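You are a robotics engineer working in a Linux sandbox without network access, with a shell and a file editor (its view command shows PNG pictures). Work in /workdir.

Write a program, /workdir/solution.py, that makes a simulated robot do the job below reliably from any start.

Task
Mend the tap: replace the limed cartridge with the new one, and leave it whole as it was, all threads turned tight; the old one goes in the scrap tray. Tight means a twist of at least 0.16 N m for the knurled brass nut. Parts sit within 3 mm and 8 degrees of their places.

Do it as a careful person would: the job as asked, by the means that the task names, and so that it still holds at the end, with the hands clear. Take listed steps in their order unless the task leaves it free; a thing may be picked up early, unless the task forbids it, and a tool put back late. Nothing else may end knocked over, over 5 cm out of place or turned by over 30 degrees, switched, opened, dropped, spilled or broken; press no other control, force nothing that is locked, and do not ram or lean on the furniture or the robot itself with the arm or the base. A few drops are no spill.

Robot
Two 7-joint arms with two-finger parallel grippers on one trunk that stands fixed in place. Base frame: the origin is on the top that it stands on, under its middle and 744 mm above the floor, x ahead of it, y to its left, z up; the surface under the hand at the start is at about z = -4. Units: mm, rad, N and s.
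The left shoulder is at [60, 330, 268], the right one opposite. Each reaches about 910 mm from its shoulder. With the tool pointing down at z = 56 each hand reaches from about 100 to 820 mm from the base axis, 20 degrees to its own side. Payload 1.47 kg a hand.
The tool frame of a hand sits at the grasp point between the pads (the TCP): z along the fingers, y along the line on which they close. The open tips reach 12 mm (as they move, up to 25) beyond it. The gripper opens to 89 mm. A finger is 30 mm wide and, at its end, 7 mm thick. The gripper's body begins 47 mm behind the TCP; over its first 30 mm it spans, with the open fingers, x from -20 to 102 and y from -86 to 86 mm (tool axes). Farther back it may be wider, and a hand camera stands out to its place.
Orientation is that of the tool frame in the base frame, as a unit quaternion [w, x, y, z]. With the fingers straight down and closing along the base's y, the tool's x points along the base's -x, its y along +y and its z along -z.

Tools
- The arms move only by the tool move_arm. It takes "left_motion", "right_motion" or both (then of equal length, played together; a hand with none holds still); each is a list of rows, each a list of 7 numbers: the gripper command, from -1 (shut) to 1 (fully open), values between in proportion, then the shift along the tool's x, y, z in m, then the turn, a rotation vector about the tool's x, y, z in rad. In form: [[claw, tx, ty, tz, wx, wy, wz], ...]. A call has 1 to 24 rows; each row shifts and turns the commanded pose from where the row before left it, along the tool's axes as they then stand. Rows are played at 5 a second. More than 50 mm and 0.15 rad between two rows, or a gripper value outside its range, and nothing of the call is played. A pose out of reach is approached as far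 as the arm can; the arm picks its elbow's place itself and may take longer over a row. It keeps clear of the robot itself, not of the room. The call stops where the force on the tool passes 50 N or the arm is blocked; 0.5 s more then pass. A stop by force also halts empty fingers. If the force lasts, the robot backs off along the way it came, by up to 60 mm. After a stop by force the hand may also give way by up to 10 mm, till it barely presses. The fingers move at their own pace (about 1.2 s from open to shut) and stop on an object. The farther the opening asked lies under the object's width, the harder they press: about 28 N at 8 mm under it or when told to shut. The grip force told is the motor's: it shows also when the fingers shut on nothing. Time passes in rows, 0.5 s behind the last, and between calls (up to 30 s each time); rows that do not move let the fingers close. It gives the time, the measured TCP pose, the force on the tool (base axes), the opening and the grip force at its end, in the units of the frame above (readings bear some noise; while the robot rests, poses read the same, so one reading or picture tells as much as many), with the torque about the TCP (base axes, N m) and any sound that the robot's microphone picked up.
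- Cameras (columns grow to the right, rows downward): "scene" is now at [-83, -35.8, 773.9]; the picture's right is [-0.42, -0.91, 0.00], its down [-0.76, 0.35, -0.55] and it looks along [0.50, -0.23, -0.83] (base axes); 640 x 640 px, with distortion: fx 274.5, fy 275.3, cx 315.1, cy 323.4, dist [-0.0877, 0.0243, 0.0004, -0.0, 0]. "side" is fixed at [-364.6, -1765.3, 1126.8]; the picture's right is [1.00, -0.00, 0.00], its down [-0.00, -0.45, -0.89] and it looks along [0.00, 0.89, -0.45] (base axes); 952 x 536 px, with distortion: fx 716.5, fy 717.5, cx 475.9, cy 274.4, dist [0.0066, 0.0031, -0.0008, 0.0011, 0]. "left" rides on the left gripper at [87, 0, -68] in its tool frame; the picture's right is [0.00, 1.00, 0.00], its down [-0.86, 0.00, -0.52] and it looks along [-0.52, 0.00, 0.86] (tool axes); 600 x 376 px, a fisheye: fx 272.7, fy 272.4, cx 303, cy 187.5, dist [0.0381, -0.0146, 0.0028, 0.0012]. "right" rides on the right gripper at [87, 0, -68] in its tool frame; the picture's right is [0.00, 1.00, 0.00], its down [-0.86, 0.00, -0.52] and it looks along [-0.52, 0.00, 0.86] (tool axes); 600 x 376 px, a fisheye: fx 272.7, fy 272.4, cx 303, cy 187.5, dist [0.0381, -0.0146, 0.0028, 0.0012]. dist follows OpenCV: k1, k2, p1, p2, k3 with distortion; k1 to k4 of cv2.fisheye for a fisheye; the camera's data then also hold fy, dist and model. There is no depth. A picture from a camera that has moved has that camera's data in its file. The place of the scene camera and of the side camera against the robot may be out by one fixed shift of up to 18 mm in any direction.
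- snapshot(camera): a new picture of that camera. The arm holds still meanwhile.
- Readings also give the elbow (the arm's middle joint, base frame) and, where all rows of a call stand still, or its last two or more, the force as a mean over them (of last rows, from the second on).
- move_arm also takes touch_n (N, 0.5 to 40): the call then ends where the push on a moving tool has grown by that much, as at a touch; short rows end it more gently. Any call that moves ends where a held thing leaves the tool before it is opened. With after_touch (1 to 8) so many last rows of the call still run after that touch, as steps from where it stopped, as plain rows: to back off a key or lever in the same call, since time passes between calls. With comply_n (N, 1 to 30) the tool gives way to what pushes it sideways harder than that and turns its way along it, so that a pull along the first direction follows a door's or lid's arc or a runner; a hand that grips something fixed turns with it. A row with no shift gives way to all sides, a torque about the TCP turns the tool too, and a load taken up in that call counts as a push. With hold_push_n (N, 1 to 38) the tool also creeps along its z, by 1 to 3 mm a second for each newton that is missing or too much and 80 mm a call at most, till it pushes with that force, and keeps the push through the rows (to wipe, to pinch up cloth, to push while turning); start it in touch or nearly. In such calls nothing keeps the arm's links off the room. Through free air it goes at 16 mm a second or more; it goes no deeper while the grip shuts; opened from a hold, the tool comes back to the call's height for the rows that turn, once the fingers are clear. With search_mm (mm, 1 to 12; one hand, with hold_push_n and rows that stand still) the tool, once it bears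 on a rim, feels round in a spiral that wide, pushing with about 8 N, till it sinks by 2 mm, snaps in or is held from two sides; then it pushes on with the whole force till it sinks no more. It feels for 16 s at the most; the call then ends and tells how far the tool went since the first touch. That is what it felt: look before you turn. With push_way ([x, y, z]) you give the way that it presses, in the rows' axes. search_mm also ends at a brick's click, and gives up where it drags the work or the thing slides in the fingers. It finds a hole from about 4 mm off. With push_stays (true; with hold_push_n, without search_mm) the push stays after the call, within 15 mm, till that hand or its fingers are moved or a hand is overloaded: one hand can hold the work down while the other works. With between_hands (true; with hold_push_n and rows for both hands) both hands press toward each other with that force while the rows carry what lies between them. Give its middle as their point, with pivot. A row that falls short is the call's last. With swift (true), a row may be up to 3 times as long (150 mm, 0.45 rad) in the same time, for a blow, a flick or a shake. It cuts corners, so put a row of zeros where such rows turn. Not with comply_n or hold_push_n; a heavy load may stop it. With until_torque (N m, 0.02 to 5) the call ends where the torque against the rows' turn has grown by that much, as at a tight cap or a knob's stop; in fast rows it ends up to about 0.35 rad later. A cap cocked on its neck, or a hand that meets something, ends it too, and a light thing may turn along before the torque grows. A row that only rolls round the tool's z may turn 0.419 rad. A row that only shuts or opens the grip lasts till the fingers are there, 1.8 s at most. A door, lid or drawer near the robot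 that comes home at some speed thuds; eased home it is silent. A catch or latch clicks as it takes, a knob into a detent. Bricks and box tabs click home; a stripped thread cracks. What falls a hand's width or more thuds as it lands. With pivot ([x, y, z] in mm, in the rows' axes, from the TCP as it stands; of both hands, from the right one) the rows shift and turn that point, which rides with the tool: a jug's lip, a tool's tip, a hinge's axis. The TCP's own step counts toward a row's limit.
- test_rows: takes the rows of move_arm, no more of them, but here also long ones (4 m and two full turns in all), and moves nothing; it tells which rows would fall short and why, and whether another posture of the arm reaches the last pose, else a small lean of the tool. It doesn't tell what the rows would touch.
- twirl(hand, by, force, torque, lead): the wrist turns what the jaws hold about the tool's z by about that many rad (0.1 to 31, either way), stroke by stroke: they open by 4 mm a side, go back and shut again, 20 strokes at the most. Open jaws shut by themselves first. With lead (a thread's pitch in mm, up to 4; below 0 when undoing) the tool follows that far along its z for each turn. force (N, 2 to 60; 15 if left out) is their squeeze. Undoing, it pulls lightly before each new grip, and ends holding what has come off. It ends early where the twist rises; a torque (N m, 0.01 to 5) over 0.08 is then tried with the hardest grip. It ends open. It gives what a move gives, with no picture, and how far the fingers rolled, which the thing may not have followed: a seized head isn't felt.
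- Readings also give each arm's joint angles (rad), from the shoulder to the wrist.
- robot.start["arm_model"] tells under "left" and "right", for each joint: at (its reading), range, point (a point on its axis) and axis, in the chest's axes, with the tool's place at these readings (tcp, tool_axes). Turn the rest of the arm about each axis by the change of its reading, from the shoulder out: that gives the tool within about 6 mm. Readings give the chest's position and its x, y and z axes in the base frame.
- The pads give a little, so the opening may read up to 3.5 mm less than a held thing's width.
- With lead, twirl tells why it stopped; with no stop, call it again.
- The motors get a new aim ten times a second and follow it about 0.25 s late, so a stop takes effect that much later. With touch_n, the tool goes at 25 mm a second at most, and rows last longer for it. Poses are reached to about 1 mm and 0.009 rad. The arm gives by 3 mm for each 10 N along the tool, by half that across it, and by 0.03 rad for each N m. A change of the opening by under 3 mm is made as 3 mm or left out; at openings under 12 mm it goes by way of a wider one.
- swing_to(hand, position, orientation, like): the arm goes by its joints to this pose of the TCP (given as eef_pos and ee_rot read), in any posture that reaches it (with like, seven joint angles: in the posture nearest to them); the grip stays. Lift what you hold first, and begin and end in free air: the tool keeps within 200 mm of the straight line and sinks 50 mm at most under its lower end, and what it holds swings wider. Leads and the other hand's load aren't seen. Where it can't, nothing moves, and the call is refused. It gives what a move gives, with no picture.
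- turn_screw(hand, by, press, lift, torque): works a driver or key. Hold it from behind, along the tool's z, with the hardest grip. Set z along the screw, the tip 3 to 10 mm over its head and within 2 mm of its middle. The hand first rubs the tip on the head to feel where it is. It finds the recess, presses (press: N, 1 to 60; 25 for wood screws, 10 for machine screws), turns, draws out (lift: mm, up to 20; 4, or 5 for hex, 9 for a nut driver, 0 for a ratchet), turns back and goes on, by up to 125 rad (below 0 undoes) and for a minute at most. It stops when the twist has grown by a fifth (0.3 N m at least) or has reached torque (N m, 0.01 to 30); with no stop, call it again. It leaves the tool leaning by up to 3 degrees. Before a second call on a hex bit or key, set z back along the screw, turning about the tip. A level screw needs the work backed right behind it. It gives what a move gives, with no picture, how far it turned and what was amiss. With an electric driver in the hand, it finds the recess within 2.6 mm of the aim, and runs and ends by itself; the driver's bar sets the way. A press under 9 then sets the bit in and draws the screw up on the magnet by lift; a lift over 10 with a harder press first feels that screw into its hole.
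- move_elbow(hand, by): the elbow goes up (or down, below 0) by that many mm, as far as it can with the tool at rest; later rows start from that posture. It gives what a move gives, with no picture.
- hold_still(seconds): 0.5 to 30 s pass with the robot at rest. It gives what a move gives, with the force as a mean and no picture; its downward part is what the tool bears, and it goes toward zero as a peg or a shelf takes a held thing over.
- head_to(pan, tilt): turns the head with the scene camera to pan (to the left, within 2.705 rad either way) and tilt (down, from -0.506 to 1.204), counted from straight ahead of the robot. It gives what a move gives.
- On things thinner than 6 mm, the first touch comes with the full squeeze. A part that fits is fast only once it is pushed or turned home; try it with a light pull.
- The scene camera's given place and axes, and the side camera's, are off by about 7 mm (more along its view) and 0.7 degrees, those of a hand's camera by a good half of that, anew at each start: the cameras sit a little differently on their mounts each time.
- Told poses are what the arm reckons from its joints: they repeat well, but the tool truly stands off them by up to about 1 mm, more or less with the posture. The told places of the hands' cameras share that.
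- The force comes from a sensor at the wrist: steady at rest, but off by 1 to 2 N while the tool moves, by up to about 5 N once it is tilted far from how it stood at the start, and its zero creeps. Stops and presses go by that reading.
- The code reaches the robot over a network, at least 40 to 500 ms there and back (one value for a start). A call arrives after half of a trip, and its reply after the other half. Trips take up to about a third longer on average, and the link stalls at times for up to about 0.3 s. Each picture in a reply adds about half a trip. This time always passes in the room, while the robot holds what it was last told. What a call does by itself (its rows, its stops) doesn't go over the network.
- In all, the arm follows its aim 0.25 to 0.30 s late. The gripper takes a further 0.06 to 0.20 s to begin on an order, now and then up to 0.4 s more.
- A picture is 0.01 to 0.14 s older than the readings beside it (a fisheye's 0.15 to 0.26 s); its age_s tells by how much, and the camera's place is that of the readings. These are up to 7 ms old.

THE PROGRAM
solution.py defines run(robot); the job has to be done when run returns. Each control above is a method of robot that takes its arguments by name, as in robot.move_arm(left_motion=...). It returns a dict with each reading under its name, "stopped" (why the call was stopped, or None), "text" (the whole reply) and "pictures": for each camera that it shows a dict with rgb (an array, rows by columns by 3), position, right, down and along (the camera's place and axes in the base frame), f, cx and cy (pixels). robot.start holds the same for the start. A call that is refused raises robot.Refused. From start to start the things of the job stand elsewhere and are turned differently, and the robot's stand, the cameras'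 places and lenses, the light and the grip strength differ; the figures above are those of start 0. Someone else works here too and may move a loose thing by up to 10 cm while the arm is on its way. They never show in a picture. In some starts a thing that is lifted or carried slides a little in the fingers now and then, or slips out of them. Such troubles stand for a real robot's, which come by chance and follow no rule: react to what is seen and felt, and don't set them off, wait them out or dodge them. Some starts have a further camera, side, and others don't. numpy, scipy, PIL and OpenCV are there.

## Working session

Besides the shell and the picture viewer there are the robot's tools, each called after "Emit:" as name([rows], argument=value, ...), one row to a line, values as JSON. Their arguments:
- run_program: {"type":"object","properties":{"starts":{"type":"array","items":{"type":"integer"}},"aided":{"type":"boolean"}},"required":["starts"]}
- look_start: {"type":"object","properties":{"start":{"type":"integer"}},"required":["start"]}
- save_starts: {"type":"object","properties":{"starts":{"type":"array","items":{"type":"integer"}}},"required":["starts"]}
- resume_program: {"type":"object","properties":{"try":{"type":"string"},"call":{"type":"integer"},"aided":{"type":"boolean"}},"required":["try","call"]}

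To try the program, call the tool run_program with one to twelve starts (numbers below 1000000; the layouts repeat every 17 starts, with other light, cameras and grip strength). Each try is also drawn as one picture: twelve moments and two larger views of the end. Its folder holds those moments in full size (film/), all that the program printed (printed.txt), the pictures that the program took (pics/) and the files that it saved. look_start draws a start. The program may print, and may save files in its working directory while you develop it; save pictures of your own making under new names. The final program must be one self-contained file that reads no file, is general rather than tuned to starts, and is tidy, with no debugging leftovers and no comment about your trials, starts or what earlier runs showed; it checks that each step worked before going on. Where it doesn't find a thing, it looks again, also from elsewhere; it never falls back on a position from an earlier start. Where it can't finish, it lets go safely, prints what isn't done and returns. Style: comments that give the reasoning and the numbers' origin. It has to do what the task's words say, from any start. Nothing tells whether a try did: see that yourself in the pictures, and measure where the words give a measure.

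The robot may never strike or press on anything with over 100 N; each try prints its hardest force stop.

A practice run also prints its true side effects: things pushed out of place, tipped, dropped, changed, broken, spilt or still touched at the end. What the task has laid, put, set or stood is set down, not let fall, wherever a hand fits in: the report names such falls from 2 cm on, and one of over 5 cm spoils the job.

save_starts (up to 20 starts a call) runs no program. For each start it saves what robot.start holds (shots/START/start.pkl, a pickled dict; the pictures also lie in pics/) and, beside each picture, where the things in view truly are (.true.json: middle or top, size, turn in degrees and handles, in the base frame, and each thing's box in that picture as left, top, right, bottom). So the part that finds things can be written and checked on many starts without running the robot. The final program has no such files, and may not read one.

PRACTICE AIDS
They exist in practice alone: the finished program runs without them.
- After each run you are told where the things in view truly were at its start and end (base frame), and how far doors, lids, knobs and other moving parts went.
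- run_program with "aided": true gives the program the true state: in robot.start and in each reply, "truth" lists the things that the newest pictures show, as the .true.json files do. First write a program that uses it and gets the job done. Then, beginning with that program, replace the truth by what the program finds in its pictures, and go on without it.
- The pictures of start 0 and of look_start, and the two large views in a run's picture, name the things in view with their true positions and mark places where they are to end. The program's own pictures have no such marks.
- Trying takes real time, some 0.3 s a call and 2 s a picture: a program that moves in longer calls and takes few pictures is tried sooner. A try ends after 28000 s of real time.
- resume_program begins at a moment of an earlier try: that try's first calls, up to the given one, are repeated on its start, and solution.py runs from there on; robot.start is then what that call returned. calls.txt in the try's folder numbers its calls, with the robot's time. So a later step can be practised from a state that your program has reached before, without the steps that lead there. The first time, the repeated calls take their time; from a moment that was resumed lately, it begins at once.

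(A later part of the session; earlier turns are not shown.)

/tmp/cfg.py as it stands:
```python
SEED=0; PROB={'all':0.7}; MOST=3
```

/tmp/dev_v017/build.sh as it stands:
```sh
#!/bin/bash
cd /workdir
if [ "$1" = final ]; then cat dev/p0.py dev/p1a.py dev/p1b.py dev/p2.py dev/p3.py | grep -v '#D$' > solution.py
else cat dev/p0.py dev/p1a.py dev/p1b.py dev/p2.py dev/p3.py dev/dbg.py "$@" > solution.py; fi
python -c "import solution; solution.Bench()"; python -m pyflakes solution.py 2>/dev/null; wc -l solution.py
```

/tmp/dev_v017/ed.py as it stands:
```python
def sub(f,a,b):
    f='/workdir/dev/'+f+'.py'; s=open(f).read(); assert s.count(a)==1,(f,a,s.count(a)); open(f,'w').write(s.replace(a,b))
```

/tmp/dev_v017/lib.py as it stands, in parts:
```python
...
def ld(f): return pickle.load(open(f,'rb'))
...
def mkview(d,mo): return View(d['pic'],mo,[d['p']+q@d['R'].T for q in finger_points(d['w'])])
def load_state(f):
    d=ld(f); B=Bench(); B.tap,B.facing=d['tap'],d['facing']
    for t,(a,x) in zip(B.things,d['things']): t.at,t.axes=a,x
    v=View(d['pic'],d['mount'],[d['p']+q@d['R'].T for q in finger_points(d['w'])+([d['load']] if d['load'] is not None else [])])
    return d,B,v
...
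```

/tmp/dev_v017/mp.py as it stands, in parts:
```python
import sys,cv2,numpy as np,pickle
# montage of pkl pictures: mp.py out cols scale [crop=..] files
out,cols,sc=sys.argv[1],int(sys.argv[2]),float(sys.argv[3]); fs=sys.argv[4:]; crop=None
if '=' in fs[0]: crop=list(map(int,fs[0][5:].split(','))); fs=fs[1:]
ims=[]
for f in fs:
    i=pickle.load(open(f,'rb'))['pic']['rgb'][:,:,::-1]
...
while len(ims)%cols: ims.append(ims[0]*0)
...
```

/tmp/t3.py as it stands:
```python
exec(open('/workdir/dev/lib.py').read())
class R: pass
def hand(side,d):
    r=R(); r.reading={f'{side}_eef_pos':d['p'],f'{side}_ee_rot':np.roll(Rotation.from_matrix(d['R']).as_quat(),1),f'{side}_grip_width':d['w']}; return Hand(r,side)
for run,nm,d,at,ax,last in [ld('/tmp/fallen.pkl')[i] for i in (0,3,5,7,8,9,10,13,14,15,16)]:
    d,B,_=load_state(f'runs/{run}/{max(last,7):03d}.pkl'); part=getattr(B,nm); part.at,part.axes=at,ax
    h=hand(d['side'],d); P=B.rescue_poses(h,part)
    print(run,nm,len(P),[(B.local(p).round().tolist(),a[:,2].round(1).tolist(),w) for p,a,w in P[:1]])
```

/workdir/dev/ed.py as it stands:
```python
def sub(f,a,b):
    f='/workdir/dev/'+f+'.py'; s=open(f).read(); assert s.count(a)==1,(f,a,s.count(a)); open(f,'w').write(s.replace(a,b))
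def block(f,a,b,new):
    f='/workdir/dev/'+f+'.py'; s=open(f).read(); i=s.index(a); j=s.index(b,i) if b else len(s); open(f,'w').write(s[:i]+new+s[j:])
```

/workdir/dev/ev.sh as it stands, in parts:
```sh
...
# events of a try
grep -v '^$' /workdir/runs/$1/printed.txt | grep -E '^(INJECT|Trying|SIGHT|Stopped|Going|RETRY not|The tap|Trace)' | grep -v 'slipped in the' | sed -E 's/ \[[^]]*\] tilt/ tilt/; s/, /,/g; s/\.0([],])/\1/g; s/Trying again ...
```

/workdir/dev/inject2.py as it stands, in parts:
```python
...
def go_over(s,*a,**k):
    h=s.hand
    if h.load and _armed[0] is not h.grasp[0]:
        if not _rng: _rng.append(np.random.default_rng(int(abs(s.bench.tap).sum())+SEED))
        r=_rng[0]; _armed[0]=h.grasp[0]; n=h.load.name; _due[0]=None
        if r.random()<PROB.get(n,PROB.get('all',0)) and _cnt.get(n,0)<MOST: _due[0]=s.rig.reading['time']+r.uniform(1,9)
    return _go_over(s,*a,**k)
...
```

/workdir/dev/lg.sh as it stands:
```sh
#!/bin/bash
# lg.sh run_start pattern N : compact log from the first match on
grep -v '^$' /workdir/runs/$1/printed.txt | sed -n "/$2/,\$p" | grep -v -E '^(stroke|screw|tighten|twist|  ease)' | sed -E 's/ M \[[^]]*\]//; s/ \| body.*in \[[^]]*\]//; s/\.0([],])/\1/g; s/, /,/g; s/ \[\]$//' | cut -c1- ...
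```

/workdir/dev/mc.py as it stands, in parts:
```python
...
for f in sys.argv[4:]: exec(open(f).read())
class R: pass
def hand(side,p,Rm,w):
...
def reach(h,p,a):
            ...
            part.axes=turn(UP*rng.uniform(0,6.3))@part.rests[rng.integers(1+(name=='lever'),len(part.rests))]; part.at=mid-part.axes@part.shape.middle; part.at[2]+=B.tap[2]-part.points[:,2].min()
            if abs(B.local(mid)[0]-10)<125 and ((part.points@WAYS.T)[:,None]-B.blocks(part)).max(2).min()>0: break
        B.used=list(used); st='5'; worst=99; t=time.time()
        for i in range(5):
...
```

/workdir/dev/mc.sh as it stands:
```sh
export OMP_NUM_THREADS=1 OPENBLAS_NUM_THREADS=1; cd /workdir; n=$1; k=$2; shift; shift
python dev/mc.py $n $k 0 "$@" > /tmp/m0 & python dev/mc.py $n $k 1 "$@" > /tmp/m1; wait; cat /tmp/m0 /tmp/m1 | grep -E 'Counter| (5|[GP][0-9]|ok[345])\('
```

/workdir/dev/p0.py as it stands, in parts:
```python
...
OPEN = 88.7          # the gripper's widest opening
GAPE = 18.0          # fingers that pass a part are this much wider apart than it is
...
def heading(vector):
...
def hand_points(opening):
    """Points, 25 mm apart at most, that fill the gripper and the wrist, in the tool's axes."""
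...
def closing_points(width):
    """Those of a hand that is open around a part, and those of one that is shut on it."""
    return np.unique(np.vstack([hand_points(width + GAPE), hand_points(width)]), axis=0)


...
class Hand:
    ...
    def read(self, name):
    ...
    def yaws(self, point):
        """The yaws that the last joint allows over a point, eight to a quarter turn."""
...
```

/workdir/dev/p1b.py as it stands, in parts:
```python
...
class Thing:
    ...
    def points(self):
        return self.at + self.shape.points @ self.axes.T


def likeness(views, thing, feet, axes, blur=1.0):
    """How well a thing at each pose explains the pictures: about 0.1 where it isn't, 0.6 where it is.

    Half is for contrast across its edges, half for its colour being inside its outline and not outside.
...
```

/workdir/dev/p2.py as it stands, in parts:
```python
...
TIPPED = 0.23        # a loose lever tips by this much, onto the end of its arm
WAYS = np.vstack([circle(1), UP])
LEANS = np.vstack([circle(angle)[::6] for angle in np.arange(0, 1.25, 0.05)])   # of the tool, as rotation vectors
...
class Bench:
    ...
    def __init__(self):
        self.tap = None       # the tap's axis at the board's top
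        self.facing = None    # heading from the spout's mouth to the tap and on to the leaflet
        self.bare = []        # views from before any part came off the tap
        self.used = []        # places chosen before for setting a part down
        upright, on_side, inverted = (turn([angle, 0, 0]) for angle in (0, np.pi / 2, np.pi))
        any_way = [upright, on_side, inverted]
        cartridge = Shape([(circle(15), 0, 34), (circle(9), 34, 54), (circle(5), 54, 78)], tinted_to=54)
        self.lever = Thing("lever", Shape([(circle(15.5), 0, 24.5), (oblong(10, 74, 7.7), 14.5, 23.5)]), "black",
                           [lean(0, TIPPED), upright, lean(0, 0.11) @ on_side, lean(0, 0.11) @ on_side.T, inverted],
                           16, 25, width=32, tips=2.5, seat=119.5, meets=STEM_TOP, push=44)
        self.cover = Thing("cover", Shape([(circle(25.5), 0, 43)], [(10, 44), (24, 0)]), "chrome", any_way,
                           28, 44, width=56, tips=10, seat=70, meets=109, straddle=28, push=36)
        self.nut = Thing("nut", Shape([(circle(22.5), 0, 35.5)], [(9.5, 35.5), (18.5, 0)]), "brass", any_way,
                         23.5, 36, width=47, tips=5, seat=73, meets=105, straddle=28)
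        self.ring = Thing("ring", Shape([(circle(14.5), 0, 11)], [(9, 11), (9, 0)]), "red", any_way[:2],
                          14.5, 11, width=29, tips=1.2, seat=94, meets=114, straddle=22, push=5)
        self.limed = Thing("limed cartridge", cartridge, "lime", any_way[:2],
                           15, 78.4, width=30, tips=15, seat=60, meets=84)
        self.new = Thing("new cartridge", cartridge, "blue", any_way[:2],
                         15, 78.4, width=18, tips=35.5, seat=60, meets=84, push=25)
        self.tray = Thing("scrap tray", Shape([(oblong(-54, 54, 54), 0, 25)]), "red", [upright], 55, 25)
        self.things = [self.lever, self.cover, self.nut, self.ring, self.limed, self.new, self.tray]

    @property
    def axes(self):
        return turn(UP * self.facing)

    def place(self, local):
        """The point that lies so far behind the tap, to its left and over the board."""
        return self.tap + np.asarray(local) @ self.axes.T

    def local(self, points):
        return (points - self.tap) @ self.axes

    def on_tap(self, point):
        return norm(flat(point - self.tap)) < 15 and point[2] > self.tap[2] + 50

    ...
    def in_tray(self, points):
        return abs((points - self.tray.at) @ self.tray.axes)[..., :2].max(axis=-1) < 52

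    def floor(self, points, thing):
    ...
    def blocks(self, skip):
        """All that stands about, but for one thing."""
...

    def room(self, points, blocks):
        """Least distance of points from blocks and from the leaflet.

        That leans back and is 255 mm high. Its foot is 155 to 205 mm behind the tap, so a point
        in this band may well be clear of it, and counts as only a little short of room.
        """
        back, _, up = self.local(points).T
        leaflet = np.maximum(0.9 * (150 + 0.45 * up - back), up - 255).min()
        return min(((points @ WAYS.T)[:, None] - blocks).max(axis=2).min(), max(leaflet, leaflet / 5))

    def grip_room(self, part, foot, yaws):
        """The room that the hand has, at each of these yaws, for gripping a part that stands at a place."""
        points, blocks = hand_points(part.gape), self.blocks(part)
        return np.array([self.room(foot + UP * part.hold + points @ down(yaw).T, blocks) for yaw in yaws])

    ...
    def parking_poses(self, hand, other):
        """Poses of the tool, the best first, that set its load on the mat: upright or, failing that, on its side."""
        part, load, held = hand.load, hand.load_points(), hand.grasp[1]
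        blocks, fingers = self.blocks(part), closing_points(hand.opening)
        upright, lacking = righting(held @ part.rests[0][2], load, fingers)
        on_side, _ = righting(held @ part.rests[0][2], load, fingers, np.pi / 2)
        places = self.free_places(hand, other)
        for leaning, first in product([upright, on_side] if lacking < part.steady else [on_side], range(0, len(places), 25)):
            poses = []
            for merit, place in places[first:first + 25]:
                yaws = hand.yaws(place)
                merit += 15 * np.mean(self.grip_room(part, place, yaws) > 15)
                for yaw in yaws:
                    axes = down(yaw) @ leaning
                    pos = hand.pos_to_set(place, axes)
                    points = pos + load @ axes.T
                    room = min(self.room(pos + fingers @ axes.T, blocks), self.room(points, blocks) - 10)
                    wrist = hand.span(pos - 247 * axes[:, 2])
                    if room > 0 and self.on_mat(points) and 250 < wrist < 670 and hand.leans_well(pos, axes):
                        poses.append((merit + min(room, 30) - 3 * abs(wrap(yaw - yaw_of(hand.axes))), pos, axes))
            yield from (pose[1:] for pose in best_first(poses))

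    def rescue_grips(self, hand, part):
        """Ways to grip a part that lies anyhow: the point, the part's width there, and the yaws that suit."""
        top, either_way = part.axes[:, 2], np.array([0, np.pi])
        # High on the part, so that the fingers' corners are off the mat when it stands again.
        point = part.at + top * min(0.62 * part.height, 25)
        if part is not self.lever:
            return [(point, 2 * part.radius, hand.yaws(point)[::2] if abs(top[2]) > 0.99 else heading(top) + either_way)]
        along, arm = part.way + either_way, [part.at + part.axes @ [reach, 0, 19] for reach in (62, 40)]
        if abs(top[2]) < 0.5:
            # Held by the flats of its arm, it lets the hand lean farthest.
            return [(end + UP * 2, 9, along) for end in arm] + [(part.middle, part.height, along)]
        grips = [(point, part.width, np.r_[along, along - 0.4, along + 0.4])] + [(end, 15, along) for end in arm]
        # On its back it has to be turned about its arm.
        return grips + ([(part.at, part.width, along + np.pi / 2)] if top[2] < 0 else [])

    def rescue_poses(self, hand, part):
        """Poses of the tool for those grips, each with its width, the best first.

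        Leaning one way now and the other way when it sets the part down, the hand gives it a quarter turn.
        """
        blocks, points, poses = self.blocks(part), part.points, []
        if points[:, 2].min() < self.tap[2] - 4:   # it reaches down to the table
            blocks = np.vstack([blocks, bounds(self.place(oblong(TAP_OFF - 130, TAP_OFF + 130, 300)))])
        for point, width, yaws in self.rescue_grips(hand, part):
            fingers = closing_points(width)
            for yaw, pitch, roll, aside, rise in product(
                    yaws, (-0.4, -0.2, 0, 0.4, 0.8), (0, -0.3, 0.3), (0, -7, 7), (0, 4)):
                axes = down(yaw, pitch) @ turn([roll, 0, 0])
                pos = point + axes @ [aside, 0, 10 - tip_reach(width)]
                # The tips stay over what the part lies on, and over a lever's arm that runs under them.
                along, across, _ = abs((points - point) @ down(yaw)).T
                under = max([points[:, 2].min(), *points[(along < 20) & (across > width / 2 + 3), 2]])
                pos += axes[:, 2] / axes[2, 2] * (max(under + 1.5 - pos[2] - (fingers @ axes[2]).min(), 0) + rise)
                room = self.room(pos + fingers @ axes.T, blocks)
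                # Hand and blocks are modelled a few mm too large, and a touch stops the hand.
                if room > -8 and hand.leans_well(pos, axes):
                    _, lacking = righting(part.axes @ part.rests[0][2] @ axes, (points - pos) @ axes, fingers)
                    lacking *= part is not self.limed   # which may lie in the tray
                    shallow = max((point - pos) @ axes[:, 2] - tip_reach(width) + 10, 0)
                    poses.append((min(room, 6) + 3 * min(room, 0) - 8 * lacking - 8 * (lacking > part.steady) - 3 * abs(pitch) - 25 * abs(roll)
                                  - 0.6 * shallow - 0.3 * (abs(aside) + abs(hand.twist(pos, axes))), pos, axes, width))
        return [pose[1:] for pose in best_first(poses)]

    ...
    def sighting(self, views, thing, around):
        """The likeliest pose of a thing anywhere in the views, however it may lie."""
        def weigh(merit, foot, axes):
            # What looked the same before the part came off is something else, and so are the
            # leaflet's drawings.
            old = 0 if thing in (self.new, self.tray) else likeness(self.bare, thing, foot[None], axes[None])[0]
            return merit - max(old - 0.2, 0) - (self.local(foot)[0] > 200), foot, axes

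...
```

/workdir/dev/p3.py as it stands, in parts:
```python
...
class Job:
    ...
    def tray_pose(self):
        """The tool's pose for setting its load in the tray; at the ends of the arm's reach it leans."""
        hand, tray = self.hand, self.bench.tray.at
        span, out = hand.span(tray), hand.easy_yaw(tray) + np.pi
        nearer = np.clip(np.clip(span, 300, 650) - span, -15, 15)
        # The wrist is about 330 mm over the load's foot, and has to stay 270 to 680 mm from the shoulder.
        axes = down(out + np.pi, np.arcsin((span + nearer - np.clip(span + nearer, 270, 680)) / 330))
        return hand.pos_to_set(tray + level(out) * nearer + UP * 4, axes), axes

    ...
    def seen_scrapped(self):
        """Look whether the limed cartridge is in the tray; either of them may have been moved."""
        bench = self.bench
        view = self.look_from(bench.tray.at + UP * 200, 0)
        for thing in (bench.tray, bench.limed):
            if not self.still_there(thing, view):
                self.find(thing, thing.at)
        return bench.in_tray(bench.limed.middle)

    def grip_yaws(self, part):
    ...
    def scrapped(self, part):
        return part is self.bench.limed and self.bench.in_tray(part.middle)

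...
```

```bash
cd /workdir && grep -v '^$' runs/027_start12/printed.txt | grep -E 'nut' | tail -n +20 | grep -v -E '^(stroke|tighten)' | sed -E 's/ M \[[^]]*\]//; s/\.0([],])/\1/g; s/, /,/g; s/ \[\]$//' | cut -c1-150 | tail -24; ls runs/027_start12 | grep -v pkl
```

```text
SIGHT nut pic 26 merit 0.73 [338.6,-417.7,8.7] tilt 0 err [-0.4,0.3,-0.3] truetilt 0
take t 371.6 r [338.8,-417.2,43.6] yaw 174 F [-0.1,0.1,0.4] w 45.9  | nut [339,-418,27] y-109.0 t0 in [0.4,0.8,16.6]
off t 374.8 r [338.2,-417.5,196.7] yaw 174 F [0,-0.3,-0.7] w 45.9  | nut [338,-418,180] y-109.0 t0 in [-0,0.5,16.7] | body [278,-125,51] y-98.0 t0 in 
INJECT nut [79,-222,188]
Trying again: the nut slipped in the fingers.
RETRY t 381.1 r [348.6,-359.1,196.2] yaw -108 F [-0.1,-0.1,0] w 0.0  | nut [346,-372,27] y-55.0 t0 in [-11.4,1.1,169.3]
SIGHT nut pic 30 merit 0.70 [345.7,-372.5,8.7] tilt 0 err [-0.3,-0.5,-0.3] truetilt 0
still nut pic 52 merit 0.73 [345.2,-372,8.7] tilt 0 err [-0.8,-0,-0.3] truetilt 0
still nut pic 53 merit 0.60 [345,-372.1,8.7] tilt 0 err [-1,-0.1,-0.3] truetilt 0
take t 758.2 r [345.2,-371.5,37.1] yaw 127 F [0.2,0.2,0.3] w 46.8  | nut [346,-373,27] y-55.0 t0 in [1.6,0.2,10.1]
take t 766.4 r [345,-372.6,37.1] yaw -144 F [0.3,0.3,0.1] w 46.8  | nut [346,-373,27] y-55.0 t0 in [0.5,0.9,10.1]
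over t 775.0 r [302.2,-128.8,211.2] yaw -14 F [0.1,0.1,-0.9] w 46.8  | nut [302,-129,201] y75.0 t0 in [0.1,-0.2,10.2]
TOUCH nut gap 6.2 off [0. 0. 0.] t 790.2 r [302.8,-128.1,116] yaw -14 F [3.7,-0.6,-1.5] w 46.8  | nut [303,-128,106] y74.0 t0 in [-0.2,0.2,10]
screw t 797.8 r [302,-127.3,114.6] yaw 94 F [0.9,2.5,3.4] w 46.8  | nut [303,-128,104] y-178.0 t0 in [0.7,-1,10.6]
take t 807.2 r [301.5,-127.8,115] yaw -14 F [0,-0.2,0.4] w 45.6  | nut [303,-128,104] y-178.0 t0 in [-1.6,0.2,11]
screw t 814.5 r [301.9,-128.9,113.3] yaw 93 F [-1.4,-2.6,6.3] w 45.6  | nut [303,-128,103] y-71.0 t0 in [-0.8,-1.1,10.3]
take t 826.1 r [302.2,-127.9,113.6] yaw -14 F [0.7,3.2,0] w 46.8  | nut [303,-128,103] y-71.0 t0 in [-0.7,0.1,10.6]
screw t 834.9 r [302.2,-127.8,112.3] yaw 94 F [-2.8,-1.4,5.7] w 46.8  | nut [303,-128,102] y37.0 t0 in [0.2,-0.8,10.3]
take t 844.8 r [302,-127.8,112.6] yaw -14 F [0.1,0.3,0.4] w 46.5  | nut [303,-128,102] y37.0 t0 in [-1,0,10.6]
screw t 851.3 r [302.2,-128.3,111] yaw 94 F [0.4,-2.3,4.7] w 46.5  | nut [303,-128,100] y145.0 t0 in [-0.2,-0.8,11]
take t 859.8 r [301.7,-127.8,111] yaw -14 F [0,0.3,0.3] w 46.5  | nut [303,-128,100] y145.0 t0 in [-1.3,0.1,11]
screw t 863.6 r [302,-127.5,110.7] yaw -66 F [0,0.4,0.5] w 46.5  | nut [303,-128,100] y93.0 t0 in [-0.8,0.7,10.7] ['stopped in row 6 (right hand): the
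take t 868.3 r [302.2,-127.3,109.4] yaw -66 F [0,0,0.2] w 46.5  | nut [303,-128,100] y93.0 t0 in [-0.9,0.4,9.4]
HOME nut 0.4 t 886.4 r [303.3,-127.3,142.9] yaw -84 F [-0.1,0.1,0.5] w 28.0  | nut [303,-128,100] y80.0 t0 in [-0.7,-0.6,42.9]
calls.txt
film
film.png
pics
printed.txt
solution.py
```

```bash
cd /workdir && for s in 7 9 12 1; do grep -v '^$' runs/027_start$s/printed.txt | grep -E '^(take|down|SIGHT|INJECT).* lever' | sed -E 's/^(take|down).* w ([0-9.]+) .* t([0-9]+) in (\[[^]]*\]).*/\1:w\2,t\3/; s/^SIGHT.*truetilt ([0-9]+).*/=>\1;/; s/^INJECT.*/INJ/' | tr '\n' ' '; echo; echo; done; dev/lg.sh 027_start7 'INJECT new' 7 200
```

```text
take:w32.0,t0 INJ =>90; =>90; take:w24.8,t90 down:w24.8,t44 =>90; take:w24.8,t90 INJ =>90; take:w9.9,t90 down:w9.9,t36 =>13; 

take:w31.9,t0 INJ =>179; =>179; take:w31.9,t179 INJ =>90; take:w24.9,t90 INJ =>90; take:w24.9,t90 down:w24.9,t44 =>90; take:w24.9,t90 down:w24.9,t43 =>90; take:w24.9,t90 down:w24.9,t44 =>90; take:w24.9,t90 down:w24.9,t44 =>90; take:w24.9,t90 down:w24.9,t44 =>90; take:w24.9,t90 down:w24.9,t44 =>90; take:w10.1,t90 down:w10.1,t45 =>13; take:w31.9,t13 

take:w31.9,t0 down:w31.9,t13 take:w31.9,t13 INJ =>90; =>90; take:w24.9,t107 INJ =>179; =>179; take:w31.9,t180 INJ =>90; take:w24.9,t90 down:w24.9,t44 =>90; take:w24.9,t90 down:w24.9,t44 =>90; take:w24.9,t90 down:w24.9,t44 =>90; take:w24.9,t90 down:w24.9,t45 =>90; take:w24.9,t90 down:w24.9,t44 =>90; take:w10.1,t90 down:w10.1,t36 =>13; take:w31.9,t13 

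take:w31.8,t0 down:w31.8,t12 take:w31.8,t13 INJ =>180; =>180; take:w31.8,t180 down:w31.8,t108 =>90; take:w24.8,t90 INJ =>179; =>179; take:w31.8,t180 down:w31.8,t108 =>90; take:w10.0,t90 INJ =>0; =>0; take:w15.9,t0 down:w15.9,t6 =>13; take:w31.8,t13 

INJECT new cartridge [78,-58,159]
Trying again: the new cartridge slipped in the fingers.
RETRY t 572.0 l [586.2,104.7,166] yaw 103 F [0.2,0.1,-0.3] w 0.0  | new cartridge [669,222,10] y-80.0 t90 in [-96,-107.2,155.7]
SIGHT new cartridge pic 45 merit 0.79 [631.8,215.2,10.3] tilt 90 err [1.5,-0.6,0.3] truetilt 90
SIGHT new cartridge pic 49 merit 0.74 [631,214.9,10.3] tilt 90 err [0.6,-0.5,0.3] truetilt 90
Trying again: the hand can't get at the new cartridge.
RETRY t 610.4 l [635,138.4,202.2] yaw 53 F [0.1,-0.1,0.1] w 88.8  | new cartridge [669,222,10] y-80.0 t90 in [-87.8,23.1,191.9]
```

```bash
cd /workdir && python dev/mp.py /tmp/a.png 2 0.8 runs/027_start7/04[6-9].pkl
```

```text
(no output)
```

View /tmp/a.png

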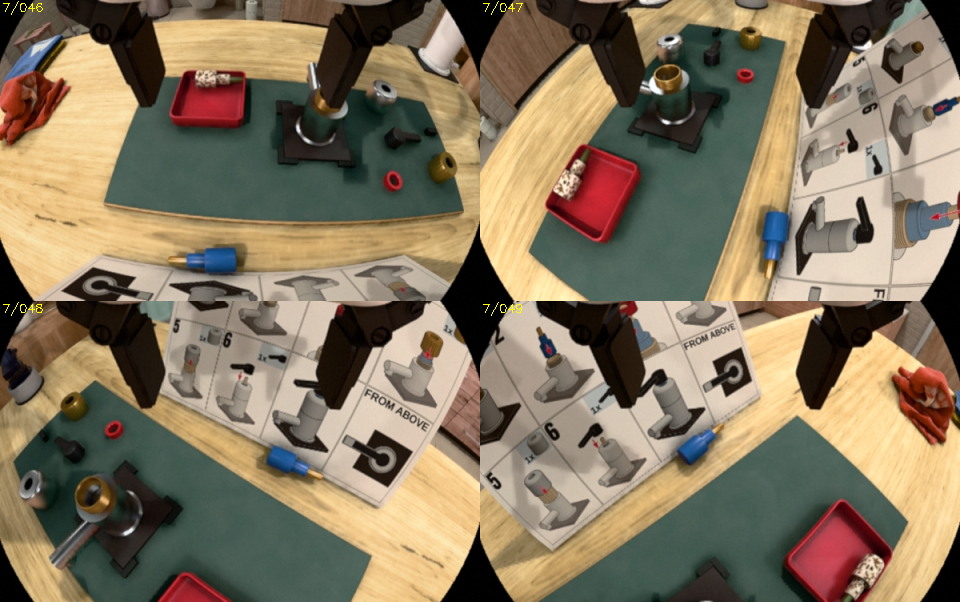

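```bash
cd /workdir && python - <<'E'
exec(open('dev/ed.py').read())
sub('p1b','''    @property
    def steady(self):
        """The tilt from which it surely drops back onto its foot."""
        return min(2 * self.radius / self.height, 0.7)

''','')
sub('p1b','''        return self.at + self.shape.points @ self.axes.T
''','''        return self.at + self.shape.points @ self.axes.T

    def steady(self, opening):
        """The tilt from which it surely drops onto its foot; none if it is held by foot and top."""
        return 0 if abs(opening - self.height) < 3 else min(2 * self.radius / self.height, 0.65)
''')
sub('p2',"lacking < part.steady","lacking < part.steady(hand.opening)")
sub('p2',"lacking > part.steady","lacking > part.steady(width)")
sub('p0',"hand_points(width + GAPE), hand","hand_points(min(width + GAPE, OPEN)), hand")
block('p2',"        if part is not self.lever:\n            return [(point, 2","        along, arm =",'''        if part is not self.lever:
            if abs(top[2]) > 0.99:
                return [(point, 2 * part.radius, hand.yaws(point)[::2])]
            along = heading(top) + either_way
            # What has rolled up against something can still be taken by its ends.
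            by_ends = [(part.middle, part.height, along + np.pi / 2)] if abs(top[2]) < 0.2 else []
            return [(point, 2 * part.radius, along)] + by_ends
''')
sub('p3',"- span, -15, 15)","- span, -9, 9)")
sub('p3',"        return bench.in_tray(bench.limed.middle)\n","        return self.scrapped(bench.limed)\n")
sub('p3',"self.bench.in_tray(part.middle)","self.bench.in_tray(part.points).all()")
sub('p2',"[..., :2].max(axis=-1) < 52\n","[..., :2].max(axis=-1) < 56\n")
E
cat > /tmp/t6.py <<'E'
import sys; run,a,nm=sys.argv[1:4]; sys.argv=sys.argv[:1]; __name__='x'
exec(open('/workdir/dev/mc.py').read())
a=int(a); d,B,_=load_state(f'runs/{run}/{a:03d}.pkl'); part=getattr(B,nm)
views=[load_state(f'runs/{run}/{i:03d}.pkl')[2] for i in range(a-3,a+1)]; B.bare=[mkview(ld(f'runs/{run}/{i:03d}.pkl'),d['mount']) for i in range(2,7)]
m,part.at,part.axes=B.sighting(views,part,d['p']); print(m,B.local(part.middle),part.axes[:,2]@B.axes,'in tray',abs((part.points-B.tray.at)@B.tray.axes)[:,:2].max())
h=hand(d['side'],d['p'],d['R'],88)
P=B.rescue_poses(h,part); print(len(P))
for p,a,w in P[:5]: print(B.local(p),a[:,2]@B.axes,a[:,0]@B.axes,w,B.room(p+closing_points(w)@a.T,B.blocks(part)).round(1),reach(h,p,a))
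E
python /tmp/t6.py 027_start7 49 new;  python /tmp/t6.py 027_start7 39 limed; python /tmp/t6.py 027_start1 26 limed; python /tmp/t3.py
```

```text
0.7399942130885251 [ 191.48 -145.99    3.  ] [ 0.13 -0.99  0.  ] in tray 256.6622628137388
8
[ 168.91 -148.89   15.34] [ 0.71  0.09 -0.7 ] [0.69 0.09 0.72] 78.4 -7.1 False
[ 158.21 -138.46   24.36] [ 0.72 -0.21 -0.67] [0.69 0.09 0.72] 78.4 -4.9 True
[ 168.46 -139.39   24.36] [ 0.72 -0.21 -0.67] [0.69 0.09 0.72] 78.4 -6.8 True
[ 162.52 -139.7    20.36] [ 0.72 -0.21 -0.67] [0.69 0.09 0.72] 78.4 -6.0 True
[ 172.77 -140.63   20.36] [ 0.72 -0.21 -0.67] [0.69 0.09 0.72] 78.4 -7.9 True
0.7405315612394237 [ -88.17 -154.91   19.  ] [-0.02  1.    0.  ] in tray 51.805302477756065
69
[-120.4  -143.73   40.36] [ 0.69 -0.28 -0.67] [0.7  0.01 0.72] 78.4 0.2 False
[ -96.48 -158.51   43.92] [ 0.3  -0.37 -0.88] [ 0.02 -0.92  0.39] 30 -4.5 False
[-110.92 -155.29   31.34] [ 0.72  0.01 -0.7 ] [0.7  0.01 0.72] 78.4 -4.7 False
[ -96.48 -158.51   43.92] [ 0.3  -0.37 -0.88] [-0.02  0.92 -0.39] 30 -4.5 False
[ -96.14 -179.58   43.92] [ 0.29  0.38 -0.88] [ 0.02 -0.92 -0.39] 30 -4.9 False
0.7566245677458869 [  36.16 -175.09   25.96] [ 0.85 -0.5   0.17] in tray 71.1414715430866
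74
[  38.58 -176.52   35.06] [-0.25  0.15 -0.96] [-0.51 -0.86  0.  ] 78.4 6.5 True
[  42.13 -170.49   35.06] [-0.25  0.15 -0.96] [-0.51 -0.86  0.  ] 78.4 6.5 True
[  38.1  -178.95   37.47] [-0.16  0.31 -0.94] [-0.5  -0.84 -0.2 ] 78.4 6.0 True
[  39.65 -177.15   39.06] [-0.25  0.15 -0.96] [-0.51 -0.86  0.  ] 78.4 8.1 True
[  35.03 -182.55   35.06] [-0.25  0.15 -0.96] [-0.51 -0.86  0.  ] 78.4 5.5 True
020_start3 lever 391 [([-176.0, 64.0, 17.0], [0.3, -0.3, -0.9], 9)]
020_start7 lever 126 [([-40.0, 54.0, 47.0], [0.3, 0.1, -0.9], 32)]
020_start2 ring 8 [([149.0, 65.0, 19.0], [0.0, 0.0, -1.0], 29.0)]
020_start11 lever 264 [([-57.0, -85.0, 40.0], [-0.0, 0.2, -1.0], 32)]
017_start3 lever 132 [([33.0, -85.0, 35.0], [0.0, 0.0, -1.0], 25)]
017_start7 nut 429 [([-2.0, 93.0, 29.0], [0.4, 0.1, -0.9], 47.0)]
017_start7 nut 326 [([-73.0, 174.0, 34.0], [-0.1, -0.4, -0.9], 47.0)]
017_start7 new 207 [([-28.0, 96.0, 29.0], [0.2, -0.0, -1.0], 30)]
017_start7 new 669 [([129.0, -101.0, 40.0], [0.0, 0.0, -1.0], 30)]
017_start2 nut 156 [([4.0, 9.0, 137.0], [0.0, 0.0, -1.0], 47.0)]
016_start0 limed 172 [([43.0, -86.0, 31.0], [-0.1, 0.4, -0.9], 30)]
```

```bash
cd /workdir && python - <<'E'
exec(open('dev/ed.py').read())
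block('p2','''    def room(self, points, blocks):''',"    def grip_room",'''    def depth(self, points):
        """How far behind the tap the leaflet's foot has to be, as it leans back, to leave room for points."""
        back, _, up = self.local(points).T
        return np.minimum(back - 0.45 * up, 405 - up).max()   # over its top, 255 mm high, anything fits

    def room(self, points, blocks):
        """Least distance of points from blocks and from the leaflet."""
        return min(((points @ WAYS.T)[:, None] - blocks).max(axis=2).min(), 0.9 * (self.leaflet - self.depth(points)))

''')
sub('p2','''        self.bare = []   ''','''        self.leaflet = 150.0  # it stands at least this far behind the tap
        self.bare = []   ''')
sub('p2','''        blocks, points, poses = self.blocks(part), part.points, []
''','''        blocks, points, poses = self.blocks(part), part.points, []
        self.leaflet = max(self.leaflet, self.depth(points))
''')
E
python /tmp/t6.py 027_start7 49 new
sed -i "s/if abs(B.local(mid)\[0\]-10)<125 and/if GAP: part.at+=level(B.facing)*(rng.uniform(160,205)-B.depth(part.points-UP*12))-UP*12\n            if (B.local(part.points)[:,0].min()>138 if GAP else abs(B.local(mid)[0]-10)<125) and/; s/^class R: pass/GAP=os.environ.get('GAP')\nclass R: pass/; s/B.used=list(used);/B.used=list(used); B.leaflet=150;/" dev/mc.py; time GAP=1 bash dev/mc.sh new 6
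```

```text
0.7399942130885251 [ 191.48 -145.99    3.  ] [ 0.13 -0.99  0.  ] in tray 256.6622628137388
72
[ 178.87 -147.61   15.34] [ 0.71  0.09 -0.7 ] [0.69 0.09 0.72] 78.4 5.4 False
[ 179.33 -147.55   13.99] [ 0.39  0.05 -0.92] [-0.91 -0.12 -0.39] 78.4 2.6 True
[ 182.96 -147.09   11.34] [ 0.71  0.09 -0.7 ] [0.69 0.09 0.72] 78.4 0.1 False
[ 172.99 -148.37   11.34] [ 0.71  0.09 -0.7 ] [0.69 0.09 0.72] 78.4 9.1 False
[ 182.57 -147.14   12.06] [ 0.2   0.03 -0.98] [-0.97 -0.12 -0.2 ] 78.4 -0.7 True
Counter({'ok2': 42, 'ok1': 18})
Counter({'ok2': 51, 'ok1': 9})
real	2m26.427s
user	4m40.378s
sys	0m0.084s
```

```bash
cd /workdir && python - <<'E'
exec(open('dev/ed.py').read())
sub('p2',"        self.leaflet = 150.0  # it stands at least this far behind the tap\n","")
sub('p2',"WAYS = np","LEAFLET = 150.0      # its foot is at least this far behind the tap\nWAYS = np")
sub('p2',"    def room(self, points, blocks):","    def room(self, points, blocks, leaflet=LEAFLET):")
sub('p2',"0.9 * (self.leaflet -","0.9 * (leaflet -")
sub('p2',"        self.leaflet = max(self.leaflet, self.depth(points))\n","        leaflet = max(LEAFLET, self.depth(points))\n")
sub('p2',"                room = self.room(pos + fingers @ axes.T, blocks)\n","                room = self.room(pos + fingers @ axes.T, blocks, leaflet)\n")
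sub('p2',"(self.local(foot)[0] > 200)","(self.local(foot)[0] > LEAFLET + 60)")
E
python /tmp/t5.py | sed 's/np.float64//g'; bash dev/mc.sh lever 4; echo "SEED=1; PROB={'all':0.4,'lever':0.7,'new cartridge':0.9,'limed cartridge':0.9}; MOST=2" > /tmp/cfg.py; sed -i 's/r.uniform(1,9)/r.uniform(*((1,5) if "cart" in n else (2,8)))/' dev/inject2.py; dev/build.sh /tmp/cfg.py dev/inject2.py
```

```text
lever [-0.1  1.   0. ] 422 first ((0.64), (0.0), 9, [0.4, -0.0, -0.9], [29.0, 22.0, 19.0]) best ((0.2), (0.06), 9, [0.7, 0.3, -0.7], [3.0, 22.0, 32.0])
lever [-0.1 -1.   0. ] 399 first ((0.64), (0.0), 9, [0.4, -0.0, -0.9], [29.0, -22.0, 19.0]) best ((0.37), (0.02), 9, [-0.2, -0.3, -0.9], [71.0, -30.0, 28.0])
lever [ 0.  0. -1.] 826 first ((1.88), (0.31), 32, [-0.0, 0.2, -1.0], [0.0, 3.0, -14.0]) best ((1.55), (0.02), 32, [0.3, 0.4, -0.9], [-9.0, 18.0, -25.0])
cover [0. 1. 0.] 191 first ((1.12), (0.0), 44, [0.0, 0.0, -1.0], [-0.0, 13.0, 22.0]) best ((0.12), (0.02), 56, [-0.3, 0.4, -0.9], [6.0, 14.0, 39.0])
cover [ 0.  0. -1.] 445 first ((1.64), (0.07), 56, [-0.4, 0.1, -0.9], [4.0, 1.0, 14.0]) best ((1.47), (0.0), 56, [-0.6, -0.4, -0.7], [26.0, -18.0, 6.0])
nut [0. 1. 0.] 184 first ((1.12), (0.0), 36, [0.0, 0.0, -1.0], [0.0, 14.0, 18.0]) best ((0.12), (0.02), 47.0, [-0.3, 0.4, -0.9], [7.0, 17.0, 37.0])
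nut [ 0.  0. -1.] 411 first ((1.84), (0.27), 47.0, [-0.2, 0.0, -1.0], [3.0, 1.0, 8.0]) best ((1.47), (0.0), 47.0, [-0.6, -0.4, -0.7], [27.0, -19.0, 2.0])
ring [0. 1. 0.] 221 first ((1.32), (0.0), 11, [0.0, 0.0, -1.0], [-0.0, 15.0, 6.0]) best ((0.17), (0.0), 29.0, [0.0, 0.4, -0.9], [-0.0, 20.0, 23.0])
0 r  | 5(-3,6s) 5(16,6s) 5(8,6s) 5(15,6s)
2 r  | 5(1,6s) 5(3,6s) ok1(7,1s) 5(7,6s)
4 r  | 5(23,6s) 5(-17,7s) 5(8,6s) 5(23,6s)
6 l  | 5(15,6s) 5(24,6s) 5(32,6s) 5(7,5s)
8 r  | 5(20,5s) 5(7,6s) 5(10,6s) 5(20,6s)
10 r  | 5(2,6s) 5(10,6s) 5(9,6s) 5(10,6s)
12 r  | 5(12,6s) 5(21,6s) 5(-14,6s) 5(6,6s)
15 l  | 5(15,6s) 5(7,6s) 5(7,6s) ok1(6,1s)
20 r  | 5(6,6s) 5(13,6s) 5(7,6s) 5(17,6s)
29 l  | 5(11,6s) ok1(4,1s) 5(24,6s) 5(22,6s)
Counter({'5': 37, 'ok1': 3})
1 r  | 5(21,6s) 5(18,6s) 5(15,6s) 5(15,6s)
3 l  | 5(12,6s) 5(20,6s) 5(6,5s) 5(24,6s)
5 r  | 5(25,5s) 5(18,5s) 5(3,5s) ok4(5,4s)
7 l  | 5(0,6s) 5(22,6s) 5(3,6s) 5(7,6s)
9 l  | 5(7,6s) 5(32,6s) 5(7,6s) 5(20,6s)
11 r  | 5(11,7s) 5(20,6s) 5(6,6s) 5(14,6s)
14 l  | 5(9,6s) 5(8,6s) 5(6,6s) 5(5,6s)
16 r  | 5(19,6s) 5(24,6s) 5(5,6s) 5(24,6s)
21 r  | 5(-7,6s) 5(18,6s) 5(10,6s) 5(10,6s)
30 r  | 5(14,6s) 5(12,6s) 5(6,6s) 5(13,6s)
Counter({'5': 39, 'ok4': 1})
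1549 solution.py
```

Emit:
run_program(starts=[7,9,12,5,8,10,3,16], aided=true)

```text
start 7: the program ran to its end; ended at 1073 s after 600 calls; force stops 0; side effects: none; picture: runs/028_start7/film.png
truly, at the start (base frame, mm): new cartridge middle [627.0, 165.0, 46.0], turned 12.0 degrees; chrome tap cover middle [532.0, 24.0, 99.0], turned 3.0 degrees; black tap lever middle [534.0, -5.0, 139.0], turned 3.0 degrees; scrap tray top [699.0, -18.0, 11.0], turned 3.0 degrees; basin tap body middle [533.0, -1.0, 49.0], turned 3.0 degrees; tap leaflet middle [594.0, 323.0, 128.0], turned 5.0 degrees; tap work board middle [532.0, 34.0, 8.0], turned 3.0 degrees; scrap tray middle [699.0, -18.0, 19.0], turned 3.0 degrees
truly, at the end (base frame, mm): new cartridge middle [533.0, 24.0, 106.0], turned -107.0 degrees; chrome tap cover middle [532.0, 24.0, 99.0], turned -107.0 degrees; black tap lever middle [534.0, -5.0, 139.0], turned 4.0 degrees; limed cartridge middle [704.0, -15.0, 26.0], turned -167.0 degrees; scrap tray top [702.0, -19.0, 11.0], turned 3.0 degrees; basin tap body middle [534.0, 0.0, 49.0], turned 3.0 degrees; scrap tray middle [702.0, -19.0, 19.0], turned 3.0 degrees; tap work board middle [532.0, 34.0, 8.0], turned 3.0 degrees; tap leaflet middle [594.0, 324.0, 128.0], turned 5.0 degrees

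start 9: the program ran to its end; ended at 1366 s after 688 calls; force stops 2, the hardest at 74 N; side effects: none; picture: runs/028_start9/film.png
truly, at the start (base frame, mm): new cartridge middle [425.0, 31.0, 43.0], turned -111.0 degrees; chrome tap cover middle [425.0, 193.0, 96.0], turned -147.0 degrees; black tap lever middle [409.0, 217.0, 136.0], turned -147.0 degrees; scrap tray top [288.0, 171.0, 8.0], turned 114.0 degrees; tap leaflet middle [534.0, -89.0, 124.0], turned -149.0 degrees; basin tap body middle [411.0, 213.0, 46.0], turned -147.0 degrees; tap work board middle [430.0, 184.0, 5.0], turned -147.0 degrees; scrap tray middle [288.0, 171.0, 16.0], turned 114.0 degrees
truly, at the end (base frame, mm): new cartridge middle [475.0, 297.0, 19.0], turned -22.0 degrees; red pressure ring middle [547.0, 369.0, 9.0], turned -134.0 degrees; knurled brass nut middle [658.0, 275.0, 22.0], turned -20.0 degrees; chrome tap cover middle [257.0, 12.0, 26.0], turned 152.0 degrees; black tap lever middle [559.0, 259.0, 13.0], turned -150.0 degrees; limed cartridge middle [413.0, 171.0, 109.0], turned 126.0 degrees; scrap tray top [288.0, 171.0, 8.0], turned 114.0 degrees; basin tap body middle [411.0, 213.0, 46.0], turned -147.0 degrees; tap work board middle [431.0, 185.0, 5.0], turned -147.0 degrees; scrap tray middle [288.0, 171.0, 16.0], turned 114.0 degrees; tap leaflet middle [534.0, -89.0, 124.0], turned -149.0 degrees

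start 12: the program ran to its end; ended at 1848 s after 840 calls; force stops 0; side effects: tp limed was dropped, not set down; picture: runs/028_start12/film.png
truly, at the start (base frame, mm): new cartridge middle [431.0, -216.0, 48.0], turned 82.0 degrees; chrome tap cover middle [303.0, -128.0, 101.0], turned -98.0 degrees; black tap lever middle [274.0, -124.0, 141.0], turned -98.0 degrees; scrap tray top [230.0, -285.0, 13.0], turned -98.0 degrees; basin tap body middle [278.0, -125.0, 51.0], turned -98.0 degrees; tap leaflet middle [581.0, -181.0, 129.0], turned -95.0 degrees; tap work board middle [313.0, -130.0, 10.0], turned -98.0 degrees; scrap tray middle [230.0, -285.0, 21.0], turned -98.0 degrees
truly, at the end (base frame, mm): new cartridge middle [303.0, -128.0, 108.0], turned -137.0 degrees; chrome tap cover middle [303.0, -128.0, 101.0], turned 139.0 degrees; black tap lever middle [274.0, -124.0, 141.0], turned -99.0 degrees; limed cartridge middle [236.0, -130.0, 32.0], turned -120.0 degrees; scrap tray top [230.0, -284.0, 13.0], turned -98.0 degrees; basin tap body middle [278.0, -125.0, 51.0], turned -98.0 degrees; tap work board middle [313.0, -130.0, 10.0], turned -98.0 degrees; scrap tray middle [230.0, -284.0, 21.0], turned -98.0 degrees; water jug middle [311.0, 699.0, 169.0], turned -78.0 degrees; tap leaflet middle [582.0, -181.0, 129.0], turned -95.0 degrees; facial steamer middle [550.0, 745.0, 226.0], turned -98.0 degrees
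truly, parts that move: steamer tank lid turns from 0 (shut) to 115 (open) degrees: -0 at the start, -0 to -0 on the way, -0 at the end

start 5: the program ran to its end; ended at 1538 s after 740 calls; force stops 0; side effects: tp limed was dropped, not set down; picture: runs/028_start5/film.png
truly, at the start (base frame, mm): new cartridge middle [402.0, -18.0, 49.0], turned -74.0 degrees; chrome tap cover middle [249.0, -1.0, 102.0], turned -58.0 degrees; black tap lever middle [224.0, -16.0, 142.0], turned -58.0 degrees; scrap tray top [294.0, -167.0, 14.0], turned -58.0 degrees; tap leaflet middle [515.0, 124.0, 130.0], turned -61.0 degrees; scrap tray middle [294.0, -167.0, 22.0], turned -58.0 degrees; basin tap body middle [228.0, -14.0, 52.0], turned -58.0 degrees; tap work board middle [258.0, 5.0, 11.0], turned -58.0 degrees
truly, at the end (base frame, mm): new cartridge middle [250.0, 0.0, 109.0], turned -73.0 degrees; chrome tap cover middle [249.0, -1.0, 102.0], turned -71.0 degrees; black tap lever middle [224.0, -15.0, 142.0], turned -60.0 degrees; limed cartridge middle [259.0, -145.0, 29.0], turned 94.0 degrees; scrap tray top [246.0, -135.0, 14.0], turned -86.0 degrees; scrap tray middle [246.0, -135.0, 22.0], turned -86.0 degrees; basin tap body middle [228.0, -14.0, 52.0], turned -58.0 degrees; tap work board middle [258.0, 5.0, 11.0], turned -58.0 degrees; tap leaflet middle [515.0, 124.0, 130.0], turned -61.0 degrees

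start 8: the program ran to its end; ended at 385 s after 212 calls; force stops 0; side effects: none; picture: runs/028_start8/film.png
truly, at the start (base frame, mm): new cartridge middle [390.0, -303.0, 47.0], turned -137.0 degrees; chrome tap cover middle [268.0, -191.0, 100.0], turned -91.0 degrees; black tap lever middle [239.0, -191.0, 140.0], turned -91.0 degrees; scrap tray top [216.0, -355.0, 12.0], turned -91.0 degrees; scrap tray middle [216.0, -355.0, 20.0], turned -91.0 degrees; basin tap body middle [244.0, -191.0, 50.0], turned -91.0 degrees; tap leaflet middle [572.0, -84.0, 128.0], turned -92.0 degrees; tap work board middle [278.0, -191.0, 9.0], turned -91.0 degrees
truly, at the end (base frame, mm): new cartridge middle [389.0, -303.0, 47.0], turned -137.0 degrees; red pressure ring middle [189.0, 7.0, 13.0], turned -124.0 degrees; knurled brass nut middle [322.0, -434.0, 26.0], turned -125.0 degrees; chrome tap cover middle [331.0, 27.0, 30.0], turned -82.0 degrees; black tap lever middle [262.0, -49.0, 17.0], turned -97.0 degrees; limed cartridge middle [198.0, -353.0, 51.0], turned 104.0 degrees; scrap tray top [216.0, -355.0, 12.0], turned -91.0 degrees; scrap tray middle [216.0, -355.0, 20.0], turned -91.0 degrees; basin tap body middle [243.0, -191.0, 50.0], turned -91.0 degrees; water jug middle [172.0, 630.0, 168.0], turned -71.0 degrees; tap work board middle [278.0, -191.0, 9.0], turned -91.0 degrees; facial steamer middle [403.0, 707.0, 225.0], turned -91.0 degrees; facial steamer plug middle [585.0, 654.0, 211.0], turned -91.0 degrees; facial steamer cord middle [522.0, 652.0, 115.0]
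truly, parts that move: steamer tank lid turns from 0 (shut) to 115 (open) degrees: -0 at the start, -0 to -0 on the way, -0 at the end; steamer switch turns from 0 (shut) to 16 (open) degrees: -0 at the start, -0 to -0 on the way, -0 at the end

start 10: the program ran to its end; ended at 931 s after 484 calls; force stops 0; side effects: none; picture: runs/028_start10/film.png
truly, at the start (base frame, mm): new cartridge middle [321.0, -57.0, 47.0], turned 17.0 degrees; chrome tap cover middle [233.0, -93.0, 100.0], turned -86.0 degrees; black tap lever middle [203.0, -95.0, 140.0], turned -86.0 degrees; scrap tray top [259.0, -255.0, 12.0], turned -88.0 degrees; tap leaflet middle [532.0, -151.0, 129.0], turned -83.0 degrees; scrap tray middle [259.0, -255.0, 20.0], turned -88.0 degrees; basin tap body middle [208.0, -95.0, 50.0], turned -86.0 degrees; tap work board middle [242.0, -93.0, 9.0], turned -86.0 degrees
truly, at the end (base frame, mm): new cartridge middle [232.0, -93.0, 107.0], turned -27.0 degrees; knurled brass nut middle [232.0, -93.0, 99.0], turned -15.0 degrees; chrome tap cover middle [287.0, 93.0, 30.0], turned -112.0 degrees; black tap lever middle [194.0, 48.0, 17.0], turned -91.0 degrees; limed cartridge middle [261.0, -252.0, 51.0], turned 99.0 degrees; scrap tray top [259.0, -255.0, 12.0], turned -88.0 degrees; basin tap body middle [207.0, -95.0, 50.0], turned -86.0 degrees; tap work board middle [242.0, -92.0, 9.0], turned -86.0 degrees; scrap tray middle [259.0, -255.0, 20.0], turned -88.0 degrees; tap leaflet middle [532.0, -151.0, 129.0], turned -83.0 degrees; steamer tank lid middle [275.0, 811.0, 211.0], turned to -0.0 degrees (shut 0.0, open 115.0); small order tray middle [485.0, 184.0, -189.0], turned -86.0 degrees; facial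 steamer middle [294.0, 813.0, 225.0], turned -86.0 degrees; water jug middle [70.0, 718.0, 168.0], turned -66.0 degrees; facial steamer cord middle [417.0, 768.0, 116.0]
truly, parts that move: steamer tank lid turns from 0 (shut) to 115 (open) degrees: -0 at the start, -0 to -0 on the way, -0 at the end

start 3: the program ran to its end; ended at 1577 s after 831 calls; force stops 3, the hardest at 184 N; side effects: none; picture: runs/028_start3/film.png
truly, at the start (base frame, mm): new cartridge middle [410.0, 58.0, 47.0], turned 126.0 degrees; chrome tap cover middle [403.0, 175.0, 100.0], turned -145.0 degrees; black tap lever middle [386.0, 199.0, 140.0], turned -145.0 degrees; scrap tray top [239.0, 122.0, 12.0], turned -145.0 degrees; basin tap body middle [389.0, 196.0, 50.0], turned -145.0 degrees; tap leaflet middle [603.0, -20.0, 128.0], turned -142.0 degrees; tap work board middle [409.0, 167.0, 9.0], turned -145.0 degrees; scrap tray middle [239.0, 122.0, 20.0], turned -145.0 degrees
truly, at the end (base frame, mm): new cartridge middle [404.0, 175.0, 107.0], turned -107.0 degrees; chrome tap cover middle [404.0, 175.0, 100.0], turned 75.0 degrees; black tap lever middle [387.0, 200.0, 140.0], turned -145.0 degrees; limed cartridge middle [213.0, 143.0, 27.0], turned 128.0 degrees; scrap tray top [240.0, 117.0, 12.0], turned -143.0 degrees; scrap tray middle [240.0, 117.0, 20.0], turned -143.0 degrees; basin tap body middle [390.0, 196.0, 50.0], turned -145.0 degrees; tap work board middle [409.0, 167.0, 9.0], turned -145.0 degrees; tap leaflet middle [603.0, -20.0, 128.0], turned -142.0 degrees

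start 16: the program ran to its end; ended at 1355 s after 661 calls; force stops 0; side effects: none; picture: runs/028_start16/film.png
truly, at the start (base frame, mm): new cartridge middle [323.0, -279.0, 47.0], turned -176.0 degrees; chrome tap cover middle [247.0, -83.0, 100.0], turned -89.0 degrees; black tap lever middle [217.0, -83.0, 141.0], turned -89.0 degrees; limed cartridge middle [247.0, -83.0, 107.0], turned -89.0 degrees; scrap tray top [212.0, -233.0, 12.0], turned -55.0 degrees; basin tap body middle [222.0, -83.0, 50.0], turned -89.0 degrees; red t-shirt middle [217.0, -704.0, 28.0], its own corners (two of the hem, then the upper outer ends) [[138.0, -710.0, -2.0], [210.0, -700.0, -2.0], [269.0, -801.0, -3.0], [161.0, -628.0, -3.0]], the middle of its top edge [301.0, -725.0, 1.0], 21% lying open; tap work board middle [257.0, -82.0, 9.0], turned -89.0 degrees; tap leaflet middle [526.0, -190.0, 129.0], turned -89.0 degrees; scrap tray middle [212.0, -233.0, 21.0], turned -55.0 degrees
truly, at the end (base frame, mm): new cartridge middle [246.0, -83.0, 107.0], turned -114.0 degrees; red pressure ring middle [246.0, -83.0, 108.0], turned -95.0 degrees; knurled brass nut middle [246.0, -83.0, 99.0], turned 109.0 degrees; chrome tap cover middle [396.0, 153.0, 26.0], turned -56.0 degrees; black tap lever middle [226.0, 51.0, 17.0], turned -86.0 degrees; limed cartridge middle [242.0, -218.0, 27.0], turned -147.0 degrees; scrap tray top [211.0, -234.0, 12.0], turned -54.0 degrees; scrap tray middle [211.0, -234.0, 21.0], turned -54.0 degrees; basin tap body middle [222.0, -83.0, 50.0], turned -89.0 degrees; tap leaflet middle [526.0, -190.0, 129.0], turned -89.0 degrees; tap work board middle [256.0, -82.0, 9.0], turned -89.0 degrees; facial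 steamer plug middle [531.0, 773.0, 211.0], turned -89.0 degrees; facial steamer middle [348.0, 820.0, 225.0], turned -89.0 degrees
truly, parts that move: steamer tank lid turns from 0 (shut) to 115 (open) degrees: -0 at the start, -0 to -0 on the way, -0 at the end
```

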